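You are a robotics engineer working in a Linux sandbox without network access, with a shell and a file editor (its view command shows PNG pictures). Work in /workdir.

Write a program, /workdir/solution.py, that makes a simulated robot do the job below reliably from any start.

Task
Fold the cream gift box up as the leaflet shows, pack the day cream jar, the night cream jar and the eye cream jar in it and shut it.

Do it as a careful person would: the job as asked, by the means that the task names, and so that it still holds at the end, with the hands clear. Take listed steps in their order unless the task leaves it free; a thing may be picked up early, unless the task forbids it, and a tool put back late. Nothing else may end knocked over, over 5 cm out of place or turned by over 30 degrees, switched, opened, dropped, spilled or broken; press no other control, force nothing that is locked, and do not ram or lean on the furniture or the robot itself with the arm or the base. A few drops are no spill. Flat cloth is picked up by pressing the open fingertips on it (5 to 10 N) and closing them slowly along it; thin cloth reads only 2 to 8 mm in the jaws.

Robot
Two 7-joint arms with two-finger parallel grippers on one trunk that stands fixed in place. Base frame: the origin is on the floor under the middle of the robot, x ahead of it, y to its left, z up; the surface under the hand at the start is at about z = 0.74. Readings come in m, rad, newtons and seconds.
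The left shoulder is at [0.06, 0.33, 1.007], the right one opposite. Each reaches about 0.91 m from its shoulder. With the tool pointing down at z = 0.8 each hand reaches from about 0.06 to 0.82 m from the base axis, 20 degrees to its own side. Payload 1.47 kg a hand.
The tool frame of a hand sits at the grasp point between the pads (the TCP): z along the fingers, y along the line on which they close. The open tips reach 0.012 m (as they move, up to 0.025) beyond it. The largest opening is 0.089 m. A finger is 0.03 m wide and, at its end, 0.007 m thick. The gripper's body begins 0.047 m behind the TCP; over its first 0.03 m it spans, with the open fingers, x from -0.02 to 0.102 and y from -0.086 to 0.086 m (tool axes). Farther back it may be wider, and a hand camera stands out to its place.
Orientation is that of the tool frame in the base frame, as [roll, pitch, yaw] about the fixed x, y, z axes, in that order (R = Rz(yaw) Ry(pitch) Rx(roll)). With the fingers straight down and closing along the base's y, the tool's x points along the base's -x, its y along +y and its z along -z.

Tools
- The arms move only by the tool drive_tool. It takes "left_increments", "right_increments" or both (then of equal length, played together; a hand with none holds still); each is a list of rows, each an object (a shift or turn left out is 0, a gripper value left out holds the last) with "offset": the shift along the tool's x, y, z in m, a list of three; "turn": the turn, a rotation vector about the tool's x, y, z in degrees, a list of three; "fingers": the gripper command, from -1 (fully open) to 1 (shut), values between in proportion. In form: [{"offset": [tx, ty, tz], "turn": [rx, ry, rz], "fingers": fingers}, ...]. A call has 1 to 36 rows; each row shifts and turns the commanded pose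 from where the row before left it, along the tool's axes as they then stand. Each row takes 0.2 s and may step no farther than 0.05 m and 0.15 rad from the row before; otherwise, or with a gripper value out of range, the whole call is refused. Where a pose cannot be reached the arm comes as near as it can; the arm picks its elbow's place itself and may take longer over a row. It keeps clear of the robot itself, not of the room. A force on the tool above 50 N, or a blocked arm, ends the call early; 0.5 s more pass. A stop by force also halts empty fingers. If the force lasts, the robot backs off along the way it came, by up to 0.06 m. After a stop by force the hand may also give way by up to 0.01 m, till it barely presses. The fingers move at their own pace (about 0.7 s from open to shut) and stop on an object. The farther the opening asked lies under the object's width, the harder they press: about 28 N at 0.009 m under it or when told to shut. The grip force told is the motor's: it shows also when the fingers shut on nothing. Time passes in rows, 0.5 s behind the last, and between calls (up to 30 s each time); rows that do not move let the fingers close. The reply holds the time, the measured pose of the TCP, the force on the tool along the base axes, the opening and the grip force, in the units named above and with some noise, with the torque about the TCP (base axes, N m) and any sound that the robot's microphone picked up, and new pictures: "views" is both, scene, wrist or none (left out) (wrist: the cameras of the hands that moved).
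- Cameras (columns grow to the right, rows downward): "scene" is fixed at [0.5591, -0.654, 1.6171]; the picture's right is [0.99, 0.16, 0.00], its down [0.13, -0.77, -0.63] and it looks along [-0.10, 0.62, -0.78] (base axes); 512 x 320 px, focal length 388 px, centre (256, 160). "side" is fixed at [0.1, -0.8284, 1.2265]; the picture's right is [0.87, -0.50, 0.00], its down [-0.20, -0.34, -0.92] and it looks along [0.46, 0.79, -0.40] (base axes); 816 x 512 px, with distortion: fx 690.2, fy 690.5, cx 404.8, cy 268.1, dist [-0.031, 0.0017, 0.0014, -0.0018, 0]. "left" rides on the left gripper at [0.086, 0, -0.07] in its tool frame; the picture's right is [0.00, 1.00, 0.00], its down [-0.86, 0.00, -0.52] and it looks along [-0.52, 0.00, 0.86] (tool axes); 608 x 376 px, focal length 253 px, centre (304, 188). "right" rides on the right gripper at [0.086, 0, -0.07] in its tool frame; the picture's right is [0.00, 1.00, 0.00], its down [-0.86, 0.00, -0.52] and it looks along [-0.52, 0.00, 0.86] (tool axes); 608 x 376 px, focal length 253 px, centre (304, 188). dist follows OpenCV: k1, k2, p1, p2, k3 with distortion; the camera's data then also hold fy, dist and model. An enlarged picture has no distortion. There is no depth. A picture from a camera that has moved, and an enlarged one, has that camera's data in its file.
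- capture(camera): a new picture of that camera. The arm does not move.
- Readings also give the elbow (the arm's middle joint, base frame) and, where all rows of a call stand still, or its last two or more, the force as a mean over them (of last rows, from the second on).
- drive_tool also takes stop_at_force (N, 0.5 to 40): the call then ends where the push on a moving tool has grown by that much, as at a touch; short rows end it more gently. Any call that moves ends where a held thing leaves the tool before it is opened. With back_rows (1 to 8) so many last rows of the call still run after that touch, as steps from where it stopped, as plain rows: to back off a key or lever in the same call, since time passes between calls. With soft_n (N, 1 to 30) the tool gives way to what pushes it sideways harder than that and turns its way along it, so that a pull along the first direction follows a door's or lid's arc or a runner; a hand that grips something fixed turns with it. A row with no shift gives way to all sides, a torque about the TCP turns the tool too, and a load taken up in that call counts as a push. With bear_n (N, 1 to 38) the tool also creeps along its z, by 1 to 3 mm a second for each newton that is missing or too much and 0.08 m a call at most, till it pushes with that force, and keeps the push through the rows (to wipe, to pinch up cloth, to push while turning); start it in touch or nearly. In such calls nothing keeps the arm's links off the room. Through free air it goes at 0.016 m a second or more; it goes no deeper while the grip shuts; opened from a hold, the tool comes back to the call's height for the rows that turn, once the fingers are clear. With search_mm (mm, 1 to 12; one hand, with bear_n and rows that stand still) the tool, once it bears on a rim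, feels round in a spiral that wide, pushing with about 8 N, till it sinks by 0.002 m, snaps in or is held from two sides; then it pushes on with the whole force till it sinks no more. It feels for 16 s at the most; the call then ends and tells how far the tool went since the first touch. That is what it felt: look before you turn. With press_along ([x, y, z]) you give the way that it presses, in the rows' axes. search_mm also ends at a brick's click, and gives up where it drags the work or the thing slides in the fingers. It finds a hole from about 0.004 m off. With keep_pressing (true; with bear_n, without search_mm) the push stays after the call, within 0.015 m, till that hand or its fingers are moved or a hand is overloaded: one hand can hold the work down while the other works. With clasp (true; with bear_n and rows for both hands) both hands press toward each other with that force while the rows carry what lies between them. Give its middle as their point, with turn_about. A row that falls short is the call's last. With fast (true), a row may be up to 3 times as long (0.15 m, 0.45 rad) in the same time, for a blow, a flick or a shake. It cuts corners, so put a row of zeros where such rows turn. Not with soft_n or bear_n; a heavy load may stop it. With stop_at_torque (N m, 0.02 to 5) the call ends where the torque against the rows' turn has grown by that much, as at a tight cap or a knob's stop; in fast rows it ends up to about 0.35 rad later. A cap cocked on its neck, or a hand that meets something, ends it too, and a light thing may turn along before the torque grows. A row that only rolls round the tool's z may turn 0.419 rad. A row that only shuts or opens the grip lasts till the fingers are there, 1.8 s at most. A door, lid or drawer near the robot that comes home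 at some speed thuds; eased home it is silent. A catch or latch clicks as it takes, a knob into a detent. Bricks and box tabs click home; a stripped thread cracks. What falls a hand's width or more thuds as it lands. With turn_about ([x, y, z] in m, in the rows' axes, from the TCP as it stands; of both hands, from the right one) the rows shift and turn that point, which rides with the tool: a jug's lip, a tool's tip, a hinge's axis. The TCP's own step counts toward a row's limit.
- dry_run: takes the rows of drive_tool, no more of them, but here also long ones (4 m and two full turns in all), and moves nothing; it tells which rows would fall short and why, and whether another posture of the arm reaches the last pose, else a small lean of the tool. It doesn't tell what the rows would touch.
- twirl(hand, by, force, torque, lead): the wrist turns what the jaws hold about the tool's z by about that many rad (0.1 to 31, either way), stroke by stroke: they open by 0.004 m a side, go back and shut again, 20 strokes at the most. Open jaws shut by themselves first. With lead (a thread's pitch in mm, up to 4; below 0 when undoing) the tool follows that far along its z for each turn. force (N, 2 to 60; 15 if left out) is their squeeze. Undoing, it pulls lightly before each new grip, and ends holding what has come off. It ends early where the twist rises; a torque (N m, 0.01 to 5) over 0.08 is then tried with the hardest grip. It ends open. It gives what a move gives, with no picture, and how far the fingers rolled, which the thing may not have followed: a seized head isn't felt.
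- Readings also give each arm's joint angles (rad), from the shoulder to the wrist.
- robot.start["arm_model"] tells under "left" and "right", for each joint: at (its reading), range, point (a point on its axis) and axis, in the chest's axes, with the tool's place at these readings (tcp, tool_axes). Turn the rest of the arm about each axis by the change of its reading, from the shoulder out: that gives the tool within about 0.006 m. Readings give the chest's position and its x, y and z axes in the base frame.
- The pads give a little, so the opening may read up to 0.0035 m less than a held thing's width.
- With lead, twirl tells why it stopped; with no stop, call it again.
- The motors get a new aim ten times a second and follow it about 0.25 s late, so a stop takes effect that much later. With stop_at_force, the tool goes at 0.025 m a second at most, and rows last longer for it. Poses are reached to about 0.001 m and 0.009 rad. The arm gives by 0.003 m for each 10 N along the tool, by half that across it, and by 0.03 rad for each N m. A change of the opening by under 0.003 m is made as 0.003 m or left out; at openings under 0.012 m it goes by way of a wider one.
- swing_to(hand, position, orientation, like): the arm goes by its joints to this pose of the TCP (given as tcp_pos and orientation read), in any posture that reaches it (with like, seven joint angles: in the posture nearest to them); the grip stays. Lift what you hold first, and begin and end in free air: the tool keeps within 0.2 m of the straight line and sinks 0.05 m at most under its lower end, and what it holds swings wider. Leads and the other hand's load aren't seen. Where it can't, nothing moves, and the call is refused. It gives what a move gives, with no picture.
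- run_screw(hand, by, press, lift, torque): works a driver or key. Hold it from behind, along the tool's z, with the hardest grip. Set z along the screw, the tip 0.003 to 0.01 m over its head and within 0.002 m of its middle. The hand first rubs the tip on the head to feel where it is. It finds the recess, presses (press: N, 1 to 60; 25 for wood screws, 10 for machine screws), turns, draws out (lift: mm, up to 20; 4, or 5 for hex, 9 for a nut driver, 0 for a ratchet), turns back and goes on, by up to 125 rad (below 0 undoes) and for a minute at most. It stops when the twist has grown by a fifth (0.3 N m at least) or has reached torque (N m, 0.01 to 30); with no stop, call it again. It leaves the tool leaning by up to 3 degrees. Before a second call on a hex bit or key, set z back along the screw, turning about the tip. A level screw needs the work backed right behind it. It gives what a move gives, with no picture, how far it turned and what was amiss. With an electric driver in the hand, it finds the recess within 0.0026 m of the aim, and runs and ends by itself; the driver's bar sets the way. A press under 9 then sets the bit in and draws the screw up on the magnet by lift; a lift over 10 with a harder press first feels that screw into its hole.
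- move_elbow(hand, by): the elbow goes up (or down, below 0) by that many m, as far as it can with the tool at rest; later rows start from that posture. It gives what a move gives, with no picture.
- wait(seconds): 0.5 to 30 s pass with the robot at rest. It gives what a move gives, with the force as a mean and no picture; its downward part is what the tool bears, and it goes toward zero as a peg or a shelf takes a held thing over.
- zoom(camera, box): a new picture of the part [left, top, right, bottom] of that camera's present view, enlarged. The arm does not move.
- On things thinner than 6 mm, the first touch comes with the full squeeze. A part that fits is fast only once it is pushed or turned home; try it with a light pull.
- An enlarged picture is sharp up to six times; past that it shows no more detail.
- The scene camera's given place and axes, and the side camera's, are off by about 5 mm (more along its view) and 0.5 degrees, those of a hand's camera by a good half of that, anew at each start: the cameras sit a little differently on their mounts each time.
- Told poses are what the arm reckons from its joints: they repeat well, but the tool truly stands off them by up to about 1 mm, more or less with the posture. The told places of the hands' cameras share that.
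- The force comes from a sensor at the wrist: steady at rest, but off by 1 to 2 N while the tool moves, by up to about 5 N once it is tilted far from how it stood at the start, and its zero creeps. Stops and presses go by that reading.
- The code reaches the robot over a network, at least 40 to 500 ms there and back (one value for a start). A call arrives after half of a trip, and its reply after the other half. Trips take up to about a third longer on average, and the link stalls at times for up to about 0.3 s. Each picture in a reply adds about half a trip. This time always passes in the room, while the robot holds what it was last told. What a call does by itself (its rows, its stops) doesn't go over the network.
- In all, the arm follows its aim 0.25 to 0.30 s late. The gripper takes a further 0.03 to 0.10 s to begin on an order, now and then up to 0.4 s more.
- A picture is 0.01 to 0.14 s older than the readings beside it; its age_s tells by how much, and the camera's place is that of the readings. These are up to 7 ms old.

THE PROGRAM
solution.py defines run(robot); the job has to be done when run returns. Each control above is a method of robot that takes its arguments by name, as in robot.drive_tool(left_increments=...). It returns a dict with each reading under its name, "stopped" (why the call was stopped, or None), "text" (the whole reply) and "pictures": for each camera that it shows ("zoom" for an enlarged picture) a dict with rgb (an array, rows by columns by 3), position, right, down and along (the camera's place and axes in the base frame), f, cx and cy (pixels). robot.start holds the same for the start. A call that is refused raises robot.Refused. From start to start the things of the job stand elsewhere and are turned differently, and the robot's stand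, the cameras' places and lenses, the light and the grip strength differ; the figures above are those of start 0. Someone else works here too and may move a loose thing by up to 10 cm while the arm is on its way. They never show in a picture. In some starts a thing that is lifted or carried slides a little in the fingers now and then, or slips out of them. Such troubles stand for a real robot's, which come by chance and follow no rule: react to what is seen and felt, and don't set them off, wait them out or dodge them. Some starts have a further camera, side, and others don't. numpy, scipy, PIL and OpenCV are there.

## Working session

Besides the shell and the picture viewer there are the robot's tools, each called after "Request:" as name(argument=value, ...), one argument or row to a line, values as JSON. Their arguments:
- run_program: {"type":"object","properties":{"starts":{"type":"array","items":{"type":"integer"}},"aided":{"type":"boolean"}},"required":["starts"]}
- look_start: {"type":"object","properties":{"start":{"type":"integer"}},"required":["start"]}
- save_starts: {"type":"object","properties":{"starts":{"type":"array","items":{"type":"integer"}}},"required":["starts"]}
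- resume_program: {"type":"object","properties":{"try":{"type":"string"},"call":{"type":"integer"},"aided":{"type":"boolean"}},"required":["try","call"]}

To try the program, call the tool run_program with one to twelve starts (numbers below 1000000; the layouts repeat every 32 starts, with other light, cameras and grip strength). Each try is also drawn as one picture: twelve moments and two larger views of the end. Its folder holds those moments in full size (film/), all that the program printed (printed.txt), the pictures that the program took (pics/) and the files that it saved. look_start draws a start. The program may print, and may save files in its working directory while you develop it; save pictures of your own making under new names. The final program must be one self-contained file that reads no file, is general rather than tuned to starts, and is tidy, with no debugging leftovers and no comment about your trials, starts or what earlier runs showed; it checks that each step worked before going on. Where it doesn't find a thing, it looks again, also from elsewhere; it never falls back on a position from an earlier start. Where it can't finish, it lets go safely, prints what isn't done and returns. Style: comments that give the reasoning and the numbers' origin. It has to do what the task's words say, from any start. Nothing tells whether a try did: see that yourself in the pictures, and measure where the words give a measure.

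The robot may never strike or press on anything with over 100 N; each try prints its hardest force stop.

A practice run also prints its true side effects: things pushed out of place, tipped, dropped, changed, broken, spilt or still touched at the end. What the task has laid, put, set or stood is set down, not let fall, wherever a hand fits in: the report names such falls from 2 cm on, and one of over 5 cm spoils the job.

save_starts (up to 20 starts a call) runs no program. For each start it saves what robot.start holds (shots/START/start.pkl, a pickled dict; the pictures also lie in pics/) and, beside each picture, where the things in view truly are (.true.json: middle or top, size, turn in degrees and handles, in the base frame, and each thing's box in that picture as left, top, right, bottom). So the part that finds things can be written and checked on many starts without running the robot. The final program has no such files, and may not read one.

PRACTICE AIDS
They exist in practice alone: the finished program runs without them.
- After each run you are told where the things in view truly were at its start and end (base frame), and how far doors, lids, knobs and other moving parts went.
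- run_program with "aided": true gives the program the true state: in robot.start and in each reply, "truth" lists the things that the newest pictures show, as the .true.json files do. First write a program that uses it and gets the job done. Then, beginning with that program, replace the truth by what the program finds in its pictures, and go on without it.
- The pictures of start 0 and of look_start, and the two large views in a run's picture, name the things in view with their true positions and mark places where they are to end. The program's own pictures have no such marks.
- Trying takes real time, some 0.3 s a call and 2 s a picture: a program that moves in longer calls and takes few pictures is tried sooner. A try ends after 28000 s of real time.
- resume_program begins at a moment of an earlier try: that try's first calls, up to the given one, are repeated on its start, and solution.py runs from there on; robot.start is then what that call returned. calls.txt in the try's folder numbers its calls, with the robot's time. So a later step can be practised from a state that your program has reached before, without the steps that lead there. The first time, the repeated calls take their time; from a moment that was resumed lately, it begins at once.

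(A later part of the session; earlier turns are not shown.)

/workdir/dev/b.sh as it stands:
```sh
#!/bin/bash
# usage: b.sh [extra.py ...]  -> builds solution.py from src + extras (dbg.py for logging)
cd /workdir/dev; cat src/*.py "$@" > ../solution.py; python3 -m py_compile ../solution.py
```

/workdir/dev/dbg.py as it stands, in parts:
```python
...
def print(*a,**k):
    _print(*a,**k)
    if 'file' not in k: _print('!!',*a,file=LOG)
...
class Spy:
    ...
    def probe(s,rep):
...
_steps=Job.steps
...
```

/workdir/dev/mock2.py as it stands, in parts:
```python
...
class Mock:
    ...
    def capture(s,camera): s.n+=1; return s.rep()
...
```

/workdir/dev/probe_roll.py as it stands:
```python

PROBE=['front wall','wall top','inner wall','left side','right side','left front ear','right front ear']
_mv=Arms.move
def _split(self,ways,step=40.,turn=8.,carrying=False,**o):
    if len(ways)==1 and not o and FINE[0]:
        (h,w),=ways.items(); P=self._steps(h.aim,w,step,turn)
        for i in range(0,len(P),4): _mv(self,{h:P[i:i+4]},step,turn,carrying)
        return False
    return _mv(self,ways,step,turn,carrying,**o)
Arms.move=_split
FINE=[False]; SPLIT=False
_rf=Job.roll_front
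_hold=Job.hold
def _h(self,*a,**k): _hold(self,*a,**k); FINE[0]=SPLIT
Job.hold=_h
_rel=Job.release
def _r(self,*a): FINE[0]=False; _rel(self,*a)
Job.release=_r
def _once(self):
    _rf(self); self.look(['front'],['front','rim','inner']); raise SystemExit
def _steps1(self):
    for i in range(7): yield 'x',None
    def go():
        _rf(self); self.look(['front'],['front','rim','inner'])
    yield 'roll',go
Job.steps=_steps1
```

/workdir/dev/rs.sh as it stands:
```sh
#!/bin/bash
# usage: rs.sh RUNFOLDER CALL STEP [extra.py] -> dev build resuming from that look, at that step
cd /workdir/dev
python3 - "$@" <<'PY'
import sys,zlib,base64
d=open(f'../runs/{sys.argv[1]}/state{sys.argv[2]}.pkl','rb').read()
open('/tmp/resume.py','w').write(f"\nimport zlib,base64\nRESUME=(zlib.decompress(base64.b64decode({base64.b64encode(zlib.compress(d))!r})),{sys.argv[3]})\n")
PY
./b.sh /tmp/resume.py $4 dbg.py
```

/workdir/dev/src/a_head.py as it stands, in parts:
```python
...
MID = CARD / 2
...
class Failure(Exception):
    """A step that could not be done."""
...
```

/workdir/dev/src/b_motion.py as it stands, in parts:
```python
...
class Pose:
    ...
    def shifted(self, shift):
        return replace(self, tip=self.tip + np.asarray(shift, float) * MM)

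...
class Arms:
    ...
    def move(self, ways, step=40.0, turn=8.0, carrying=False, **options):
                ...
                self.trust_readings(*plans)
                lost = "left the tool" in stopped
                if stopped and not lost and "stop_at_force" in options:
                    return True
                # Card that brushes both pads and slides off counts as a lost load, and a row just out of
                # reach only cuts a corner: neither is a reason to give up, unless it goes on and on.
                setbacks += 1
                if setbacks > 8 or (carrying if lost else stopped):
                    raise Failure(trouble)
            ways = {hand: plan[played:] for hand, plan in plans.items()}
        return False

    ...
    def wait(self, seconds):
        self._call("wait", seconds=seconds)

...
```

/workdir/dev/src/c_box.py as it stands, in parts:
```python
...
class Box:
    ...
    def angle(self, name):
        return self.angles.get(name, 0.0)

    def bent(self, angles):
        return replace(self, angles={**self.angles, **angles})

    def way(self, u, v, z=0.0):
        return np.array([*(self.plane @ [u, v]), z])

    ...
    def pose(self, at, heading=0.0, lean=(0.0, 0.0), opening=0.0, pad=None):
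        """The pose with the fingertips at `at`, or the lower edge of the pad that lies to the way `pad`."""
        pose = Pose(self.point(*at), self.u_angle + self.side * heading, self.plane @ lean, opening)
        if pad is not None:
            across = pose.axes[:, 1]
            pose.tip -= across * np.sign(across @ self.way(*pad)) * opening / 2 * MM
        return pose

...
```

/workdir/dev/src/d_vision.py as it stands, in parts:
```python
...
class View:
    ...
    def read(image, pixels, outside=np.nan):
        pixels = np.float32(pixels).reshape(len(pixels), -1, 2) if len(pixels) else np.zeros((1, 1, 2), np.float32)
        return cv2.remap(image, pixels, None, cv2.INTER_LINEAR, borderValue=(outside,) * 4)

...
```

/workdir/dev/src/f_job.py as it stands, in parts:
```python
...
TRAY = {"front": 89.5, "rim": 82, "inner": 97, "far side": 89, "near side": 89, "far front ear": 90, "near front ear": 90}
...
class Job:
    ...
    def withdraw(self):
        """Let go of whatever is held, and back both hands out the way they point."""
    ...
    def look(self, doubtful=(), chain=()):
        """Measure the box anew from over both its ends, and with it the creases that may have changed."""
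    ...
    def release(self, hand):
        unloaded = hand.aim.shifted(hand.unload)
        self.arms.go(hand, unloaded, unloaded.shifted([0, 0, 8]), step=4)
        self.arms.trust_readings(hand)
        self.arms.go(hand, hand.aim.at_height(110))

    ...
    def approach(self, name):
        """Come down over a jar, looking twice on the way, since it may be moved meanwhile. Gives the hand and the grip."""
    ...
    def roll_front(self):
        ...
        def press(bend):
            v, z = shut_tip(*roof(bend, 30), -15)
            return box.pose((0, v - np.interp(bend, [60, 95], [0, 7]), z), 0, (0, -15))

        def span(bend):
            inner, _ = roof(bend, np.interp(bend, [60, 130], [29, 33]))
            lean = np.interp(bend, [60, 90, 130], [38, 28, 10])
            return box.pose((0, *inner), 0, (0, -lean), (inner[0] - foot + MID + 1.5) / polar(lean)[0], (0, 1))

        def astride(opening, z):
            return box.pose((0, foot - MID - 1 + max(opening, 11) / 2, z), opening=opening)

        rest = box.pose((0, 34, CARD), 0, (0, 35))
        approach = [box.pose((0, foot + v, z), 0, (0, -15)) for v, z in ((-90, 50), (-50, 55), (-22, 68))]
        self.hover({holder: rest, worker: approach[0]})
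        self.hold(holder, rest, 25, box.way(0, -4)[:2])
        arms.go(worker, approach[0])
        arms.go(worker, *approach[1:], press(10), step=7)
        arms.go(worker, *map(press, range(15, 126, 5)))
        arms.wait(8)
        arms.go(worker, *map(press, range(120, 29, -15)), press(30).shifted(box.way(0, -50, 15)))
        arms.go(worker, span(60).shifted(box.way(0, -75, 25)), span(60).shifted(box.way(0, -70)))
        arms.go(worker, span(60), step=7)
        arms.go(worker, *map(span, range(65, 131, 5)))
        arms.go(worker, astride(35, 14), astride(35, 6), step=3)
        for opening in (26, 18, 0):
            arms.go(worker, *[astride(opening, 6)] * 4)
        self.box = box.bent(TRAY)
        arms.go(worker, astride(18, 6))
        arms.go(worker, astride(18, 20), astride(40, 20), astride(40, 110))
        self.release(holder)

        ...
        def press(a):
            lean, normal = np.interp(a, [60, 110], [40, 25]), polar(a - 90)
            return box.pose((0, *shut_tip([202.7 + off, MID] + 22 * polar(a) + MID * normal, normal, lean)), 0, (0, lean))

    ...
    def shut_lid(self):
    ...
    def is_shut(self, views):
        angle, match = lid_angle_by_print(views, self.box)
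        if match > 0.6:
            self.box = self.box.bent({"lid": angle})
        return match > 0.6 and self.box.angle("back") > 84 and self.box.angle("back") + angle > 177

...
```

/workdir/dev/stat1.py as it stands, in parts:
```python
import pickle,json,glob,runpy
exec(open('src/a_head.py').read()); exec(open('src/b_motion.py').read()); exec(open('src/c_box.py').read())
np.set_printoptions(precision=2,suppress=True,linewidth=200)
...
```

```bash
cd /workdir/runs; cat 038_start2/log.txt | sed 's/ | r \[[^]]*\]/ | r/' | cut -c1-190 | tail -24
```

```text
   p[361] fw=42 wt=19 iw=1 ls=79 rs=80 lfe=86 rfe=88 box [-0.1 -0. ] | l [   0.6 -148.9  110.2] F[ 0. -0.  0.] w0 | r F[ 0.  0. -0.] w0
   p[365] fw=42 wt=19 iw=1 ls=79 rs=80 lfe=86 rfe=88 box [-0.1 -0. ] | l [   0.4 -149.1  110.2] F[ 0. -1. -0.] w0 | r F[0. 0. 0.] w0
   p[366] fw=41 wt=19 iw=1 ls=79 rs=80 lfe=86 rfe=88 box [ 1.9 -2. ] | l [  -0.  -149.1  110.5] F[ 0. -1. -0.] w0 | r F[ 1.  1. 24.] w0
   p[367] fw=41 wt=19 iw=1 ls=79 rs=80 lfe=86 rfe=88 box [ 1.9 -2. ] | l [  -0.5 -149.1   50.5] F[ 0. -0.  0.] w0 | r F[-1.  2. 26.] w0
   p[368] fw=78 wt=24 iw=3 ls=79 rs=80 lfe=87 rfe=88 box [ 1.9 -2. ] | l [ -0.2 -62.7  83.4] F[ 0. -2. -1.] w0 | r F[ 0.  1. 25.] w0
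   p[369] fw=87 wt=93 iw=27 ls=89 rs=89 lfe=89 rfe=89 box [ 1.9 -2. ] | l [  0.1 -27.8  36. ] F[-1.  2.  5.] w0 | r F[ 1.  1. 25.] w0
   p[371] fw=49 wt=55 iw=12 ls=84 rs=86 lfe=86 rfe=88 box [ 1.9 -2. ] | l [ -0.6 -95.5  95.9] F[-0. -0. -0.] w0 | r F[ 1.  0. 24.] w0
   p[372] fw=49 wt=55 iw=12 ls=84 rs=86 lfe=86 rfe=88 box [ 1.9 -2. ] | l [  -0.7 -115.2   53.2] F[-0. -1. -0.] w42 | r F[ 0.  1. 25.] w0
   p[373] fw=85 wt=55 iw=12 ls=83 rs=86 lfe=89 rfe=89 box [ 1.9 -2. ] | l [ -0.4 -46.2  53.2] F[ 0. -4.  1.] w42 | r F[ 0.  1. 25.] w0
  [374] STOP stopped in row 14 (left hand): the held thing left the tool; the commanded pose is now the measured one
   p[374] fw=87 wt=97 iw=25 ls=90 rs=90 lfe=90 rfe=90 box [ 1.9 -2. ] | l [  0.1 -43.2  25.5] F[ 1. -1.  1.] w36 | r F[ 0.  1. 25.] w0
   p[375] fw=88 wt=98 iw=42 ls=90 rs=90 lfe=90 rfe=90 box [ 1.9 -2. ] | l [  0.8 -43.    6.8] F[0. 1. 3.] w36 | r F[ 1.  1. 25.] w0
   p[376] fw=88 wt=97 iw=57 ls=90 rs=90 lfe=90 rfe=90 box [ 1.9 -2. ] | l [ -0.1 -47.5   3.8] F[3. 4. 0.] w28 | r F[ 0.  1. 25.] w0
   p[377] fw=88 wt=86 iw=77 ls=89 rs=90 lfe=90 rfe=90 box [ 0.9 -3. ] | l [ -0.1 -50.2   4.4] F[2. 5. 0.] w22 | r F[ 0.  0. 25.] w0
   p[378] fw=90 wt=72 iw=108 ls=88 rs=89 lfe=90 rfe=90 box [ 0.9 -3. ] | l [ -0.5 -56.6   5. ] F[-2. -1.  2.] w9 | r F[ 0. -0. 24.] w0
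   p[379] fw=89 wt=78 iw=101 ls=88 rs=89 lfe=90 rfe=90 box [ 0.9 -3. ] | l [  0.3 -52.6   5.5] F[0. 0. 0.] w18 | r F[ 0.  0. 25.] w0
   p[380] fw=89 wt=80 iw=99 ls=88 rs=89 lfe=90 rfe=90 box [ 0.9 -3. ] | l [  0.6 -41.2 108.3] F[-0. -0.  0.] w40 | r F[ 0.  0. 25.] w0
   p[381] fw=89 wt=80 iw=99 ls=88 rs=89 lfe=90 rfe=90 box [-0.1 -1. ] | l [  1.  -41.1 108.4] F[-0. -0.  0.] w40 | r F[ 0. -1.  3.] w0
   p[382] fw=89 wt=80 iw=99 ls=88 rs=89 lfe=90 rfe=90 box [-0.1 -1. ] | l [  0.7 -40.9 107.8] F[-0. -0.  0.] w40 | r F[-0.  0. -0.] w0
   p[383] fw=89 wt=80 iw=99 lfe=90 rfe=90 box [-0.1 -1. ]
   p[384] fw=89 wt=80 iw=99 ls=88 lfe=90 rfe=90 box [-0.1 -1. ]
   p[385] fw=89 wt=80 iw=99 ls=88 lfe=90 rfe=90 box [-0.1 -1. ]
[387] t=663 look at [515.9  41.5] -89.9 agree 1.00 err [-0.2 -0.5] 0.1 front=89(90) rim=80(82) inner=99(97) fs=88(89) ffe=90(90) fbe=85(88) nfe=90(90)
!! The box is folded, packed and shut. Its tabs weren't heard to click home.
```

```bash
cd /workdir/dev; cat > probe_roll2.py <<'EOF'

PROBE=['front wall','wall top','inner wall','left side','right side','left front ear','right front ear']
def _steps1(self):
    for i in range(7): yield 'x',None
    def go():
        arms,box,worker,holder=self.arms,self.box,self.front_hand,self.lid_hand
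        foot=-56.5-self.slack; worker.aim.opening=35; holder.aim.opening=0; holder.unload=np.array([0,0,3.])
        arms.robot.probe(arms.reply)
        def astride(opening, z): return box.pose((0, foot - MID - 1 + max(opening, 11) / 2, z), opening=opening)
        arms.go(worker,astride(35,6))
        for opening in (26, 18, 0): arms.go(worker, *[astride(opening, 6)] * 4)
        self.box = box.bent(TRAY)
        arms.go(worker, astride(18, 6))
        arms.go(worker, astride(18, 20)); arms.go(worker, astride(40, 20), astride(40, 110))
        self.release(holder)
        self.look(['front'],['front','rim','inner'])
        for _ in range(2):
            if self.box.angle('front')>84: break
            self.roll_front(); self.look(['front'],['front','rim','inner'])
    yield 'roll',go
Job.steps=_steps1
EOF
./rs.sh 036_start2 357 7 probe_roll2.py
```

```text
(no output)
```

Request:
resume_program(
  try="036_start2",
  call=377,
  aided=true,
)

```text
start 2: the program ran to its end; ended at 667 s after 27 calls; force stops 0; side effects: none; picture: runs/039_start2/film.png
truly, at the start (base frame, m): cream gift box middle [0.524, 0.054, 0.741], turned -120.0 degrees; day cream jar middle [0.545, 0.281, 0.752], turned 172.0 degrees; cream gift box inside top [0.525, 0.053, 0.743], turned -120.0 degrees; night cream jar middle [0.403, -0.204, 0.752], turned -106.0 degrees; eye cream jar middle [0.614, -0.222, 0.752], turned -151.0 degrees; cream gift box wall top middle [0.435, 0.106, 0.741], turned to -0.0 degrees (shut 90.0, open 0.0); cream gift box inner wall middle [0.414, 0.118, 0.741], turned to 0.0 degrees (shut 90.0, open 0.0); cream gift box front wall middle [0.456, 0.093, 0.741], turned to -0.0 degrees (shut 90.0, open 0.0); cream gift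 box left front ear middle [0.512, 0.192, 0.741], turned to -0.0 degrees (shut 90.0, open 0.0); cream gift box left side middle [0.581, 0.151, 0.741], turned to 0.0 degrees (shut 90.0, open 0.0); cream gift box right front ear middle [0.397, -0.003, 0.741], turned to -0.0 degrees (shut 90.0, open 0.0); cream gift box right side middle [0.467, -0.044, 0.741], turned to 0.0 degrees (shut 90.0, open 0.0); cream gift box back wall middle [0.591, 0.014, 0.741], turned to -0.0 degrees (shut 90.0, open 0.0); cream gift box left back ear middle [0.648, 0.112, 0.741], turned to 0.0 degrees (shut 90.0, open 0.0); cream gift box right back ear middle [0.534, -0.083, 0.741], turned to 0.0 degrees (shut 90.0, open 0.0); cream gift box lid middle [0.654, -0.023, 0.741], turned to -0.0 degrees (shut 90.0, open 0.0)
truly, at the end (base frame, m): cream gift box middle [0.513, 0.041, 0.741], turned 180.0 degrees; day cream jar middle [0.584, 0.364, 0.752], turned 171.0 degrees; cream gift box inside top [0.513, 0.039, 0.743], turned 180.0 degrees; night cream jar middle [0.43, -0.379, 0.752], turned -106.0 degrees; eye cream jar middle [0.621, -0.29, 0.752], turned -145.0 degrees; cream gift box wall top middle [0.513, 0.095, 0.785], turned to 79.6 degrees (shut 90.0, open 0.0); cream gift box front wall middle [0.513, 0.098, 0.763], turned to 89.4 degrees (shut 90.0, open 0.0); cream gift box left front ear middle [0.578, 0.094, 0.764], turned to 89.5 degrees (shut 90.0, open 0.0); cream gift box inner wall middle [0.513, 0.091, 0.765], turned to 99.3 degrees (shut 90.0, open 0.0); cream gift box lid middle [0.512, -0.11, 0.742], turned to -0.0 degrees (shut 90.0, open 0.0); cream gift box lid flap middle [0.511, -0.179, 0.742], turned to -0.0 degrees (shut 90.0, open 0.0); cream gift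 box left lid wing middle [0.614, -0.113, 0.742], turned to 0.0 degrees (shut 90.0, open 0.0); cream gift box left back ear middle [0.58, -0.015, 0.764], turned to 85.3 degrees (shut 90.0, open 0.0); cream gift box right front ear middle [0.448, 0.095, 0.764], turned to 89.5 degrees (shut 90.0, open 0.0); cream gift box back wall middle [0.512, -0.037, 0.742], turned to 0.1 degrees (shut 90.0, open 0.0); cream gift box left side middle [0.605, 0.04, 0.763], turned to 88.5 degrees (shut 90.0, open 0.0)
truly, parts that move: cream gift box wall top turns from 90 (shut) to 0 (open) degrees: -0 at the start, -0 to 97.6 on the way, 79.6 at the end; cream gift box inner wall turns from 90 (shut) to 0 (open) degrees: 0 at the start, 0 to 108.8 on the way, 99.3 at the end; cream gift box front wall turns from 90 (shut) to 0 (open) degrees: -0 at the start, -0 to 89.9 on the way, 89.4 at the end; cream gift box left front ear turns from 90 (shut) to 0 (open) degrees: -0 at the start, -0 to 90.1 on the way, 89.5 at the end; cream gift box left side turns from 90 (shut) to 0 (open) degrees: 0 at the start, 0 to 90.2 on the way, 88.5 at the end; cream gift box right front ear turns from 90 (shut) to 0 (open) degrees: -0 at the start, -0 to 90.1 on the way, 89.5 at the end; cream gift box right side turns from 90 (shut) to 0 (open) degrees: 0 at the start, 0 to 90.2 on the way, 88.5 at the end; cream gift box back wall turns from 90 (shut) to 0 (open) degrees: -0 at the start, -0 to 0.3 on the way, 0.1 at the end
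The box is folded, packed and shut. Its tabs weren't heard to click home.
```

```bash
cd /workdir/runs; cat 039_start2/log.txt | sed 's/ | r \[.*//' | grep -v "box \[[^]]*\]$" | cut -c1-190 | head -64
```

```text
== 7 roll
   p[357] fw=88 wt=94 iw=65 ls=90 rs=90 lfe=90 rfe=90 box [ 1.9 -2. ] | l [  2.1 -49.4  10.9] F[1. 2. 7.] w22
   p[358] fw=89 wt=92 iw=67 ls=89 rs=89 lfe=90 rfe=90 box [ 1.9 -2. ] | l [  2.  -49.2  10.8] F[-2. -7. 15.] w22
   p[359] fw=88 wt=93 iw=62 ls=89 rs=89 lfe=90 rfe=90 box [ 1.9 -2. ] | l [ -2.3 -47.8   3.4] F[-1.  4.  2.] w28
   p[360] fw=88 wt=85 iw=79 ls=89 rs=89 lfe=90 rfe=90 box [ 1.9 -3. ] | l [ -2.4 -50.4   3.9] F[1. 6. 1.] w22
   p[361] fw=90 wt=72 iw=109 ls=88 rs=88 lfe=90 rfe=90 box [ 1.9 -3. ] | l [ -2.1 -56.8   4.9] F[-2.  2.  5.] w9
   p[362] fw=89 wt=78 iw=101 ls=88 rs=88 lfe=90 rfe=90 box [ 1.9 -3. ] | l [ -2.1 -56.6   3. ] F[ 0. -1.  2.] w18
   p[363] fw=89 wt=79 iw=100 ls=88 rs=88 lfe=90 rfe=90 box [ 1.9 -3. ] | l [ -2.2 -55.2  16.2] F[-0.  0.  0.] w18
   p[364] fw=89 wt=79 iw=100 ls=88 rs=88 lfe=90 rfe=90 box [ 1.9 -3. ] | l [ -0.6 -43.4 105.3] F[-0. -0. -0.] w40
   p[365] fw=89 wt=80 iw=99 ls=88 rs=88 lfe=90 rfe=90 box [-1.1 -2. ] | l [ -0.2 -43.4 105.4] F[-0. -0.  0.] w40
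   p[366] fw=89 wt=80 iw=99 ls=88 rs=88 lfe=90 rfe=90 box [-3.1 -1. ] | l [ -0.3 -43.2 105.2] F[-0. -0.  0.] w40
[371] t=666 look at [512.6  41.5] -90.3 agree 1.00 err [-0.  -0.5] 0.2 front=89(90) rim=80(82) inner=99(97) fs=88(89) ffe=90(90) fbe=85(88) nfe=90(90)
!! The box is folded, packed and shut. Its tabs weren't heard to click home.
```

```bash
cd /workdir/dev; python3 - <<'EOF'
p='src/b_motion.py'; s=open(p).read()
a='''                    raise Failure(trouble)
'''
assert a in s
s=s.replace(a,a+'''                played -= lost  # the hand lags, so it hasn't got to the end of that row
''')
open(p,'w').write(s)
EOF
./rs.sh 036_start2 387 7 probe_roll.py
```

```text
(no output)
```

Request:
resume_program(
  try="036_start2",
  call=385,
  aided=true,
)

```text
start 2: the program ran to its end; ended at 727 s after 54 calls; force stops 0; side effects: none; picture: runs/040_start2/film.png
truly, at the start (base frame, m): cream gift box middle [0.524, 0.054, 0.741], turned -120.0 degrees; day cream jar middle [0.545, 0.281, 0.752], turned 172.0 degrees; cream gift box inside top [0.525, 0.053, 0.743], turned -120.0 degrees; night cream jar middle [0.403, -0.204, 0.752], turned -106.0 degrees; eye cream jar middle [0.614, -0.222, 0.752], turned -151.0 degrees; cream gift box wall top middle [0.435, 0.106, 0.741], turned to -0.0 degrees (shut 90.0, open 0.0); cream gift box inner wall middle [0.414, 0.118, 0.741], turned to 0.0 degrees (shut 90.0, open 0.0); cream gift box front wall middle [0.456, 0.093, 0.741], turned to -0.0 degrees (shut 90.0, open 0.0); cream gift box left front ear middle [0.512, 0.192, 0.741], turned to -0.0 degrees (shut 90.0, open 0.0); cream gift box left side middle [0.581, 0.151, 0.741], turned to 0.0 degrees (shut 90.0, open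 0.0); cream gift box right front ear middle [0.397, -0.003, 0.741], turned to -0.0 degrees (shut 90.0, open 0.0); cream gift box right side middle [0.467, -0.044, 0.741], turned to 0.0 degrees (shut 90.0, open 0.0); cream gift box back wall middle [0.591, 0.014, 0.741], turned to -0.0 degrees (shut 90.0, open 0.0); cream gift box left back ear middle [0.648, 0.112, 0.741], turned to 0.0 degrees (shut 90.0, open 0.0); cream gift box right back ear middle [0.534, -0.083, 0.741], turned to 0.0 degrees (shut 90.0, open 0.0); cream gift box lid middle [0.654, -0.023, 0.741], turned to -0.0 degrees (shut 90.0, open 0.0)
truly, at the end (base frame, m): cream gift box middle [0.516, 0.04, 0.741], turned -180.0 degrees; day cream jar middle [0.584, 0.364, 0.752], turned 171.0 degrees; cream gift box inside top [0.516, 0.039, 0.743], turned -180.0 degrees; night cream jar middle [0.43, -0.379, 0.752], turned -106.0 degrees; eye cream jar middle [0.621, -0.29, 0.752], turned -145.0 degrees; cream gift box inner wall middle [0.516, 0.101, 0.789], turned to 52.0 degrees (shut 90.0, open 0.0); cream gift box wall top middle [0.516, 0.122, 0.779], turned to 57.0 degrees (shut 90.0, open 0.0); cream gift box left front ear middle [0.583, 0.095, 0.766], turned to 86.3 degrees (shut 90.0, open 0.0); cream gift box front wall middle [0.516, 0.11, 0.759], turned to 51.8 degrees (shut 90.0, open 0.0); cream gift box lid middle [0.516, -0.111, 0.742], turned to -0.0 degrees (shut 90.0, open 0.0); cream gift box lid flap middle [0.516, -0.18, 0.742], turned to -0.0 degrees (shut 90.0, open 0.0); cream gift box left back ear middle [0.586, -0.015, 0.765], turned to 85.2 degrees (shut 90.0, open 0.0); cream gift box right front ear middle [0.45, 0.094, 0.765], turned to 87.9 degrees (shut 90.0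, open 0.0); cream gift box left lid wing middle [0.619, -0.113, 0.742], turned to 0.0 degrees (shut 90.0, open 0.0); cream gift box back wall middle [0.516, -0.038, 0.742], turned to 0.0 degrees (shut 90.0, open 0.0); cream gift box left side middle [0.61, 0.04, 0.763], turned to 83.6 degrees (shut 90.0, open 0.0)
truly, parts that move: cream gift box wall top turns from 90 (shut) to 0 (open) degrees: -0 at the start, -0 to 94.1 on the way, 57 at the end; cream gift box inner wall turns from 90 (shut) to 0 (open) degrees: 0 at the start, 0 to 89.9 on the way, 52 at the end; cream gift box front wall turns from 90 (shut) to 0 (open) degrees: -0 at the start, -0 to 91 on the way, 51.8 at the end; cream gift box left front ear turns from 90 (shut) to 0 (open) degrees: -0 at the start, -0 to 94.3 on the way, 86.3 at the end; cream gift box left side turns from 90 (shut) to 0 (open) degrees: 0 at the start, 0 to 89.8 on the way, 83.6 at the end; cream gift box right front ear turns from 90 (shut) to 0 (open) degrees: -0 at the start, -0 to 96.8 on the way, 87.9 at the end; cream gift box right side turns from 90 (shut) to 0 (open) degrees: 0 at the start, 0 to 89.9 on the way, 85.8 at the end; cream gift box back wall turns from 90 (shut) to 0 (open) degrees: -0 at the start, -0 to 0.4 on the way, 0 at the end
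The box is folded, packed and shut. Its tabs weren't heard to click home.
```

```bash
cd /workdir/runs; cat 040_start2/log.txt | sed 's/ | r \[.*//' | grep -v "box \[[^]]*\]$" | cut -c1-190 | head -64
```

```text
== 7 roll
   p[391] fw=49 wt=57 iw=42 ls=84 rs=86 lfe=86 box [-0.3 -0.7] | l [   0.2 -149.   110.6] F[-0. -0. -0.] w0
   p[395] fw=49 wt=57 iw=42 ls=84 rs=86 lfe=86 rfe=88 box [-0.3 -0.7] | l [   0.2 -149.1  110.7] F[ 0. -1. -0.] w0
   p[396] fw=49 wt=57 iw=42 ls=84 rs=86 lfe=86 rfe=88 box [ 0.7 -1.7] | l [  -0.1 -149.   110.9] F[ 0. -1. -0.] w0
   p[397] fw=49 wt=57 iw=42 ls=84 rs=86 lfe=86 rfe=88 box [ 0.7 -1.7] | l [  -0.4 -148.6   50.8] F[ 0. -0. -0.] w0
   p[398] fw=49 wt=57 iw=42 ls=84 rs=86 lfe=86 rfe=88 box [ 0.7 -1.7] | l [ -0.9 -62.2  83.6] F[-0. -1. -0.] w0
   p[399] fw=47 wt=57 iw=42 ls=84 rs=86 lfe=86 rfe=88 box [ 0.7 -1.7] | l [ -1.2 -30.1  32.7] F[-0. -0. -0.] w0
   p[401] fw=47 wt=57 iw=42 ls=84 rs=86 lfe=86 rfe=88 box [ 0.7 -1.7] | l [ -0.9 -95.7  95.4] F[ 0. -1. -0.] w0
   p[402] fw=47 wt=57 iw=42 ls=84 rs=86 lfe=86 rfe=88 box [ 0.7 -1.7] | l [  -0.8 -115.1   53.2] F[ 0. -1. -1.] w41
   p[403] fw=84 wt=60 iw=42 ls=83 rs=86 lfe=89 rfe=89 box [ 0.7 -1.7] | l [  0.5 -46.7  55.4] F[ 1. -3.  2.] w42
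   p[404] fw=91 wt=53 iw=78 ls=85 rs=87 lfe=94 rfe=96 box [ 0.7 -1.7] | l [  1.9 -48.8  31.1] F[ -5. -12.  17.] w41
   p[405] fw=91 wt=76 iw=89 ls=88 rs=88 lfe=92 rfe=92 box [ 0.7 -0.7] | l [  3.2 -53.4  11.9] F[ -2. -17.  12.] w40
   p[406] fw=91 wt=76 iw=89 ls=88 rs=88 lfe=92 rfe=92 box [ 0.7 -0.7] | l [  3.4 -53.1  11.3] F[  0. -11.   9.] w40
   p[407] fw=91 wt=76 iw=89 ls=88 rs=88 lfe=92 rfe=92 box [ 0.7 -0.7] | l [  3.4 -53.1  11.2] F[ 2. -5.  6.] w40
   p[408] fw=91 wt=76 iw=90 ls=88 rs=88 lfe=92 rfe=92 box [ 0.7 -0.7] | l [  3.3 -53.1  11.4] F[ 4. -0.  5.] w40
   p[409] fw=91 wt=76 iw=90 ls=88 rs=88 lfe=92 rfe=92 box [ 0.7 -0.7] | l [  3.3 -53.2  11.2] F[ 2. -5.  7.] w40
   p[410] fw=52 wt=57 iw=52 ls=84 rs=86 lfe=86 rfe=88 box [ 0.7 -0.7] | l [ -0.5 -41.  110.3] F[-0. -0.  0.] w40
   p[411] fw=52 wt=57 iw=52 ls=84 rs=86 lfe=86 rfe=88 box [-0.3  0.3] | l [ -0.2 -41.1 110.1] F[-0.  0.  0.] w40
   p[412] fw=52 wt=57 iw=52 ls=84 rs=86 lfe=86 rfe=88 box [-0.3  0.3] | l [ -0.5 -40.8 109.5] F[-0. -0. -0.] w40
[417] t=726 look at [516.2  40.1] -90.0 agree 0.99 err [0.3 0.2] 0.1 front=52(49) rim=57(64) inner=52(44) fs=84(89) ffe=86(90) fbe=85(88) nfe=88(90)
!! The box is folded, packed and shut. Its tabs weren't heard to click home.
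```

```bash
cd /workdir/dev; python3 - <<'EOF'
p='src/f_job.py'; s=open(p).read()
a=s.index('        arms.go(worker, *approach[1:], press(10), step=7)'); b=s.index('        arms.go(worker, astride(35, 14), astride(35, 6), step=3)')
s=s[:a]+'''        # A wall that has sprung open from an earlier attempt is hooked over already, and is taken lower down.
        first = 90 if box.angle("rim") + box.angle("inner") > 85 else 60
        if first == 60:
            arms.go(worker, *approach[1:], press(10), step=7)
            arms.go(worker, *map(press, range(15, 126, 5)))
            arms.wait(8)
            arms.go(worker, *map(press, range(120, 29, -15)), press(30).shifted(box.way(0, -50, 15)))
        arms.go(worker, span(first).shifted(box.way(0, -75, 25)), span(first).shifted(box.way(0, -70)))
        arms.go(worker, span(first), step=7)
        arms.go(worker, *map(span, range(first + 5, 131, 5)))
'''+s[b:]
open(p,'w').write(s)
EOF
sed -i 's/SPLIT=False/SPLIT=True/' probe_roll.py; ./rs.sh 036_start2 387 7 probe_roll.py; grep -A3 "== 7" ../runs/034_start58/log.txt | cut -c1-200; grep "look" ../runs/034_start58/log.txt | sed -n 7,9p | cut -c1-200
```

```text
== 7 roll the front wall over the ears
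  [205] STOP stopped in row 4 (right hand): the held thing left the tool; the commanded pose is now the measured one
[213] t=434 look at [521.6 -37.3] 90.7 agree 0.92 err [-0.   1.4] 0.2 front=48(45) rim=54(36) inner=3(24) fs=83(89)
  [229] STOP stopped in row 14 (right hand): the held thing left the tool; the commanded pose is now the measured one
[183] t=370 look at [522.3 -37.4] 90.9 agree 0.97 err [0.3 1.2] 0.9 front=29(41) rim=36(18) inner=2(0) nbe=86(86)
[213] t=434 look at [521.6 -37.3] 90.7 agree 0.92 err [-0.   1.4] 0.2 front=48(45) rim=54(36) inner=3(24) fs=83(89)
[242] t=498 look at [522.4 -39.2] 90.6 agree 1.00 err [-0.7  0.1] 0.5 front=89(90) rim=80(82) inner=99(97) fs=88(89) ffe=90(90)
```

Request:
resume_program(
  try="036_start2",
  call=385,
  aided=true,
)

```text
start 2: the program ran to its end; ended at 715 s after 59 calls; force stops 0; side effects: none; picture: runs/041_start2/film.png
truly, at the start (base frame, m): cream gift box middle [0.524, 0.054, 0.741], turned -120.0 degrees; day cream jar middle [0.545, 0.281, 0.752], turned 172.0 degrees; cream gift box inside top [0.525, 0.053, 0.743], turned -120.0 degrees; night cream jar middle [0.403, -0.204, 0.752], turned -106.0 degrees; eye cream jar middle [0.614, -0.222, 0.752], turned -151.0 degrees; cream gift box wall top middle [0.435, 0.106, 0.741], turned to -0.0 degrees (shut 90.0, open 0.0); cream gift box inner wall middle [0.414, 0.118, 0.741], turned to 0.0 degrees (shut 90.0, open 0.0); cream gift box front wall middle [0.456, 0.093, 0.741], turned to -0.0 degrees (shut 90.0, open 0.0); cream gift box left front ear middle [0.512, 0.192, 0.741], turned to -0.0 degrees (shut 90.0, open 0.0); cream gift box left side middle [0.581, 0.151, 0.741], turned to 0.0 degrees (shut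 90.0, open 0.0); cream gift box right front ear middle [0.397, -0.003, 0.741], turned to -0.0 degrees (shut 90.0, open 0.0); cream gift box right side middle [0.467, -0.044, 0.741], turned to 0.0 degrees (shut 90.0, open 0.0); cream gift box back wall middle [0.591, 0.014, 0.741], turned to -0.0 degrees (shut 90.0, open 0.0); cream gift box left back ear middle [0.648, 0.112, 0.741], turned to 0.0 degrees (shut 90.0, open 0.0); cream gift box right back ear middle [0.534, -0.083, 0.741], turned to 0.0 degrees (shut 90.0, open 0.0); cream gift box lid middle [0.654, -0.023, 0.741], turned to -0.0 degrees (shut 90.0, open 0.0)
truly, at the end (base frame, m): cream gift box middle [0.516, 0.041, 0.741], turned -180.0 degrees; day cream jar middle [0.584, 0.364, 0.752], turned 171.0 degrees; cream gift box inside top [0.516, 0.039, 0.743], turned -180.0 degrees; night cream jar middle [0.43, -0.379, 0.752], turned -106.0 degrees; eye cream jar middle [0.621, -0.29, 0.752], turned -145.0 degrees; cream gift box wall top middle [0.516, 0.094, 0.785], turned to 78.2 degrees (shut 90.0, open 0.0); cream gift box front wall middle [0.516, 0.098, 0.763], turned to 89.4 degrees (shut 90.0, open 0.0); cream gift box inner wall middle [0.516, 0.091, 0.765], turned to 100.6 degrees (shut 90.0, open 0.0); cream gift box left front ear middle [0.581, 0.094, 0.764], turned to 89.5 degrees (shut 90.0, open 0.0); cream gift box lid middle [0.516, -0.11, 0.742], turned to -0.0 degrees (shut 90.0, open 0.0); cream gift box lid flap middle [0.516, -0.179, 0.742], turned to -0.0 degrees (shut 90.0, open 0.0); cream gift box right front ear middle [0.451, 0.094, 0.764], turned to 89.5 degrees (shut 90.0, open 0.0); cream gift box left back ear middle [0.584, -0.014, 0.764], turned to 85.2 degrees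 (shut 90.0, open 0.0); cream gift box left lid wing middle [0.619, -0.113, 0.742], turned to 0.0 degrees (shut 90.0, open 0.0); cream gift box back wall middle [0.516, -0.037, 0.742], turned to 0.0 degrees (shut 90.0, open 0.0); cream gift box left side middle [0.608, 0.041, 0.763], turned to 88.4 degrees (shut 90.0, open 0.0)
truly, parts that move: cream gift box wall top turns from 90 (shut) to 0 (open) degrees: -0 at the start, -0 to 78.2 on the way, 78.2 at the end; cream gift box inner wall turns from 90 (shut) to 0 (open) degrees: 0 at the start, 0 to 109.8 on the way, 100.6 at the end; cream gift box front wall turns from 90 (shut) to 0 (open) degrees: -0 at the start, -0 to 90 on the way, 89.4 at the end; cream gift box left front ear turns from 90 (shut) to 0 (open) degrees: -0 at the start, -0 to 94.5 on the way, 89.5 at the end; cream gift box left side turns from 90 (shut) to 0 (open) degrees: 0 at the start, 0 to 88.4 on the way, 88.4 at the end; cream gift box right front ear turns from 90 (shut) to 0 (open) degrees: -0 at the start, -0 to 89.6 on the way, 89.5 at the end; cream gift box right side turns from 90 (shut) to 0 (open) degrees: 0 at the start, 0 to 88.5 on the way, 88.5 at the end; cream gift box back wall turns from 90 (shut) to 0 (open) degrees: -0 at the start, -0 to 0.7 on the way, 0 at the end
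The box is folded, packed and shut. Its tabs weren't heard to click home.
```

```bash
cd /workdir/runs; cat 041_start2/log.txt | sed 's/ | r \[.*//' | grep -v "box \[[^]]*\]$" | cut -c1-150 | tail -22
```

```text
   p[396] fw=49 wt=57 iw=42 ls=84 rs=86 lfe=86 rfe=88 box [ 1.7 -1.7] | l [  -0.6 -149.2  111. ] F[ 0. -0. -0.] w0
   p[397] fw=49 wt=57 iw=42 ls=84 rs=86 lfe=86 rfe=88 box [ 1.7 -1.7] | l [   0.4 -148.1   50.1] F[-0. -0. -0.] w0
   p[398] fw=49 wt=57 iw=42 ls=84 rs=86 lfe=86 rfe=88 box [ 1.7 -1.7] | l [   0.3 -111.    38.4] F[ 0. -1. -1.] w46
   p[399] fw=60 wt=64 iw=43 ls=84 rs=86 lfe=86 rfe=88 box [ 1.7 -1.7] | l [  0.3 -83.5  37.5] F[ 1. -1.  1.] w46
   p[400] fw=68 wt=65 iw=46 ls=85 rs=86 lfe=94 rfe=88 box [ 1.7 -1.7] | l [ -0.9 -55.2  37.2] F[-1. -1.  1.] w46
   p[401] fw=79 wt=59 iw=43 ls=84 rs=86 lfe=88 rfe=88 box [ 1.7 -1.7] | l [  0.3 -43.7  37.6] F[-1. -4.  1.] w46
   p[402] fw=85 wt=65 iw=52 ls=85 rs=86 lfe=89 rfe=89 box [ 1.7 -1.7] | l [  0.5 -41.7  28.8] F[ 1. -1.  2.] w42
   p[403] fw=86 wt=71 iw=60 ls=87 rs=87 lfe=89 rfe=89 box [ 1.7 -1.7] | l [  0.4 -43.3  20.6] F[-0. -0.  1.] w38
   p[404] fw=87 wt=77 iw=64 ls=88 rs=88 lfe=89 rfe=89 box [ 1.7 -1.7] | l [ -0.2 -43.6  10.9] F[-1.  1. -2.] w36
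   p[405] fw=87 wt=77 iw=65 ls=88 rs=88 lfe=89 rfe=89 box [ 1.7 -1.7] | l [  1.1 -43.8   6.1] F[ 3. -1.  0.] w36
   p[406] fw=88 wt=76 iw=80 ls=88 rs=88 lfe=89 rfe=89 box [ 1.7 -1.7] | l [ -0.3 -47.6   4.5] F[-0.  2.  0.] w26
  [407] STOP stopped in row 4 (left hand): the held thing left the tool; the commanded pose is now the measured one
   p[407] fw=89 wt=72 iw=102 ls=88 rs=88 lfe=90 rfe=90 box [ 1.7 -1.7] | l [  1.5 -52.4   6.5] F[-0. -0. -0.] w18
   p[408] fw=89 wt=72 iw=101 ls=88 rs=88 lfe=90 rfe=90 box [ 1.7 -1.7] | l [ -0.1 -52.2   5.7] F[-0. -0.  0.] w18
   p[409] fw=90 wt=70 iw=110 ls=88 rs=88 lfe=90 rfe=90 box [ 1.7 -1.7] | l [ -0.3 -55.8   5.8] F[-2. -1.  0.] w9
   p[410] fw=90 wt=76 iw=103 ls=88 rs=88 lfe=90 rfe=90 box [ 0.7 -1.7] | l [ -0.4 -52.2   6.3] F[ 0. -1.  0.] w18
   p[411] fw=90 wt=78 iw=101 ls=88 rs=88 lfe=90 rfe=90 box [ 0.7 -1.7] | l [ -0.4 -41.6  79.4] F[ 0. -1. -0.] w40
   p[412] fw=89 wt=78 iw=101 ls=88 rs=88 lfe=90 rfe=90 box [ 0.7 -2.7] | l [ -0.7 -41.3 109.4] F[-0. -0. -0.] w40
   p[413] fw=89 wt=78 iw=101 ls=88 rs=88 lfe=90 rfe=90 box [-0.3 -0.7] | l [ -0.5 -41.4 109.1] F[-0. -0.  0.] w40
   p[414] fw=89 wt=78 iw=101 ls=88 rs=88 lfe=90 rfe=90 box [-0.3 -0.7] | l [ -0.6 -41.2 108.9] F[-0. -0.  0.] w40
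[419] t=714 look at [515.9  41.4] -89.9 agree 1.00 err [-0.2 -0.6] -0.0 front=89(90) rim=78(82) inner=101(97) fs=88(89) ffe=90(90) fbe=85(88) nfe=90(9
!! The box is folded, packed and shut. Its tabs weren't heard to click home.
```

```bash
cd /workdir/dev; cat > probe_lid.py <<'EOF'

PROBE=['back wall','lid','lid flap','wall top','inner wall','left lid wing','right lid wing','left back ear','right back ear']
_mv=Arms.move
FINE=[False]; SPLIT=True
def _split(self,ways,step=40.,turn=8.,carrying=False,**o):
    if FINE[0] and 'bear_n' not in o:
        P={h:self._steps(h.aim,w,step,turn) for h,w in ways.items()}; n=max(map(len,P.values())); k=1 if len(ways)>1 else 4
        for i in range(0,n,k):
            if _mv(self,{h:p[i:i+k] or p[-1:] for h,p in P.items()},step,turn,carrying,**o): return True
        return False
    return _mv(self,ways,step,turn,carrying,**o)
Arms.move=_split
_hold=Job.hold
def _h(self,*a,**k): _hold(self,*a,**k); FINE[0]=SPLIT
Job.hold=_h
def _steps1(self):
    for i in range(17): yield 'x',None
    def go():
        try: self.shut_lid()
        except Failure as e: FINE[0]=False; print(e); self.arms.robot.capture(camera='scene'); self.arms.robot.capture(camera='left'); self.arms.robot.capture(camera='right'); self.withdraw()
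        FINE[0]=False
        self.is_shut(self.look((),['back','lid','flap']))
    yield 'lid',go
Job.steps=_steps1
EOF
./rs.sh 036_start7 689 17 probe_lid.py
```

```text
(no output)
```

Request:
resume_program(
  try="036_start7",
  call=687,
  aided=true,
)

```text
start 7: the program ran to its end; ended at 1242 s after 81 calls; force stops 0; side effects: none; picture: runs/042_start7/film.png
truly, at the start (base frame, m): cream gift box middle [0.562, -0.123, 0.741], turned -82.0 degrees; day cream jar middle [0.553, 0.148, 0.752], turned 99.0 degrees; cream gift box inside top [0.563, -0.123, 0.743], turned -82.0 degrees; night cream jar middle [0.769, -0.343, 0.752], turned -16.0 degrees; eye cream jar middle [0.555, -0.32, 0.752], turned -147.0 degrees; cream gift box right front ear middle [0.497, -0.245, 0.741], turned to -0.0 degrees (shut 90.0, open 0.0); cream gift box inner wall middle [0.435, -0.14, 0.741], turned to -0.0 degrees (shut 90.0, open 0.0); cream gift box wall top middle [0.459, -0.136, 0.741], turned to -0.0 degrees (shut 90.0, open 0.0); cream gift box front wall middle [0.484, -0.133, 0.741], turned to -0.0 degrees (shut 90.0, open 0.0); cream gift box left front ear middle [0.467, -0.021, 0.741], turned to -0.0 degrees (shut 90.0, open 0.0); cream gift box right side middle [0.577, -0.235, 0.741], turned to 0.0 degrees (shut 90.0, open 0.0); cream gift box left side middle [0.547, -0.011, 0.741], turned to 0.0 degrees (shut 90.0, open 0.0); cream gift box right back ear middle [0.653, -0.225, 0.741], turned to 0.0 degrees (shut 90.0, open 0.0); cream gift box left back ear middle [0.624, -0.001, 0.741], turned to 0.0 degrees (shut 90.0, open 0.0); cream gift box back wall middle [0.639, -0.113, 0.741], turned to -0.0 degrees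 (shut 90.0, open 0.0)
truly, at the end (base frame, m): cream gift box middle [0.522, -0.04, 0.741], turned 0.0 degrees; day cream jar middle [0.468, -0.039, 0.755], turned 99.0 degrees; cream gift box inside top [0.522, -0.038, 0.743], turned 0.0 degrees; night cream jar middle [0.523, -0.04, 0.755], turned -16.0 degrees; eye cream jar middle [0.576, -0.039, 0.755], turned -147.0 degrees; cream gift box wall top middle [0.523, -0.094, 0.785], turned to 85.7 degrees (shut 90.0, open 0.0); cream gift box front wall middle [0.523, -0.097, 0.763], turned to 89.3 degrees (shut 90.0, open 0.0); cream gift box lid flap middle [0.523, -0.085, 0.766], turned to 86.1 degrees (shut 90.0, open 0.0); cream gift box inner wall middle [0.523, -0.09, 0.764], turned to 93.3 degrees (shut 90.0, open 0.0); cream gift box right front ear middle [0.587, -0.093, 0.763], turned to 89.5 degrees (shut 90.0, open 0.0); cream gift box lid middle [0.522, -0.033, 0.784], turned to 93.4 degrees (shut 90.0, open 0.0); cream gift box back wall middle [0.522, 0.018, 0.763], turned to 87.1 degrees (shut 90.0, open 0.0); cream gift box left front ear middle [0.458, -0.094, 0.763], turned to 89.5 degrees (shut 90.0, open 0.0); cream gift box right back ear middle [0.59, 0.014, 0.763], turned to 89.4 degrees (shut 90.0, open 0.0); cream gift box right lid wing middle [0.609, -0.035, 0.769], turned to 90.1 degrees (shut 90.0, open 0.0); cream gift box right side middle [0.614, -0.04, 0.763], turned to 89.2 degrees (shut 90.0, open 0.0)
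truly, parts that move: cream gift box right front ear turns from 90 (shut) to 0 (open) degrees: -0 at the start, -10.9 to 165.8 on the way, 89.5 at the end; cream gift box inner wall turns from 90 (shut) to 0 (open) degrees: -0 at the start, -1.5 to 108.1 on the way, 93.3 at the end; cream gift box wall top turns from 90 (shut) to 0 (open) degrees: -0 at the start, -0 to 98 on the way, 85.7 at the end; cream gift box front wall turns from 90 (shut) to 0 (open) degrees: -0 at the start, -0 to 90.5 on the way, 89.3 at the end; cream gift box left front ear turns from 90 (shut) to 0 (open) degrees: -0 at the start, -20.8 to 172 on the way, 89.5 at the end; cream gift box right side turns from 90 (shut) to 0 (open) degrees: 0 at the start, 0 to 139.6 on the way, 89.2 at the end; cream gift box left side turns from 90 (shut) to 0 (open) degrees: 0 at the start, 0 to 143.4 on the way, 89.2 at the end; cream gift box right back ear turns from 90 (shut) to 0 (open) degrees: 0 at the start, -10.9 to 165.8 on the way, 89.4 at the end
The box is folded, packed and shut.
```

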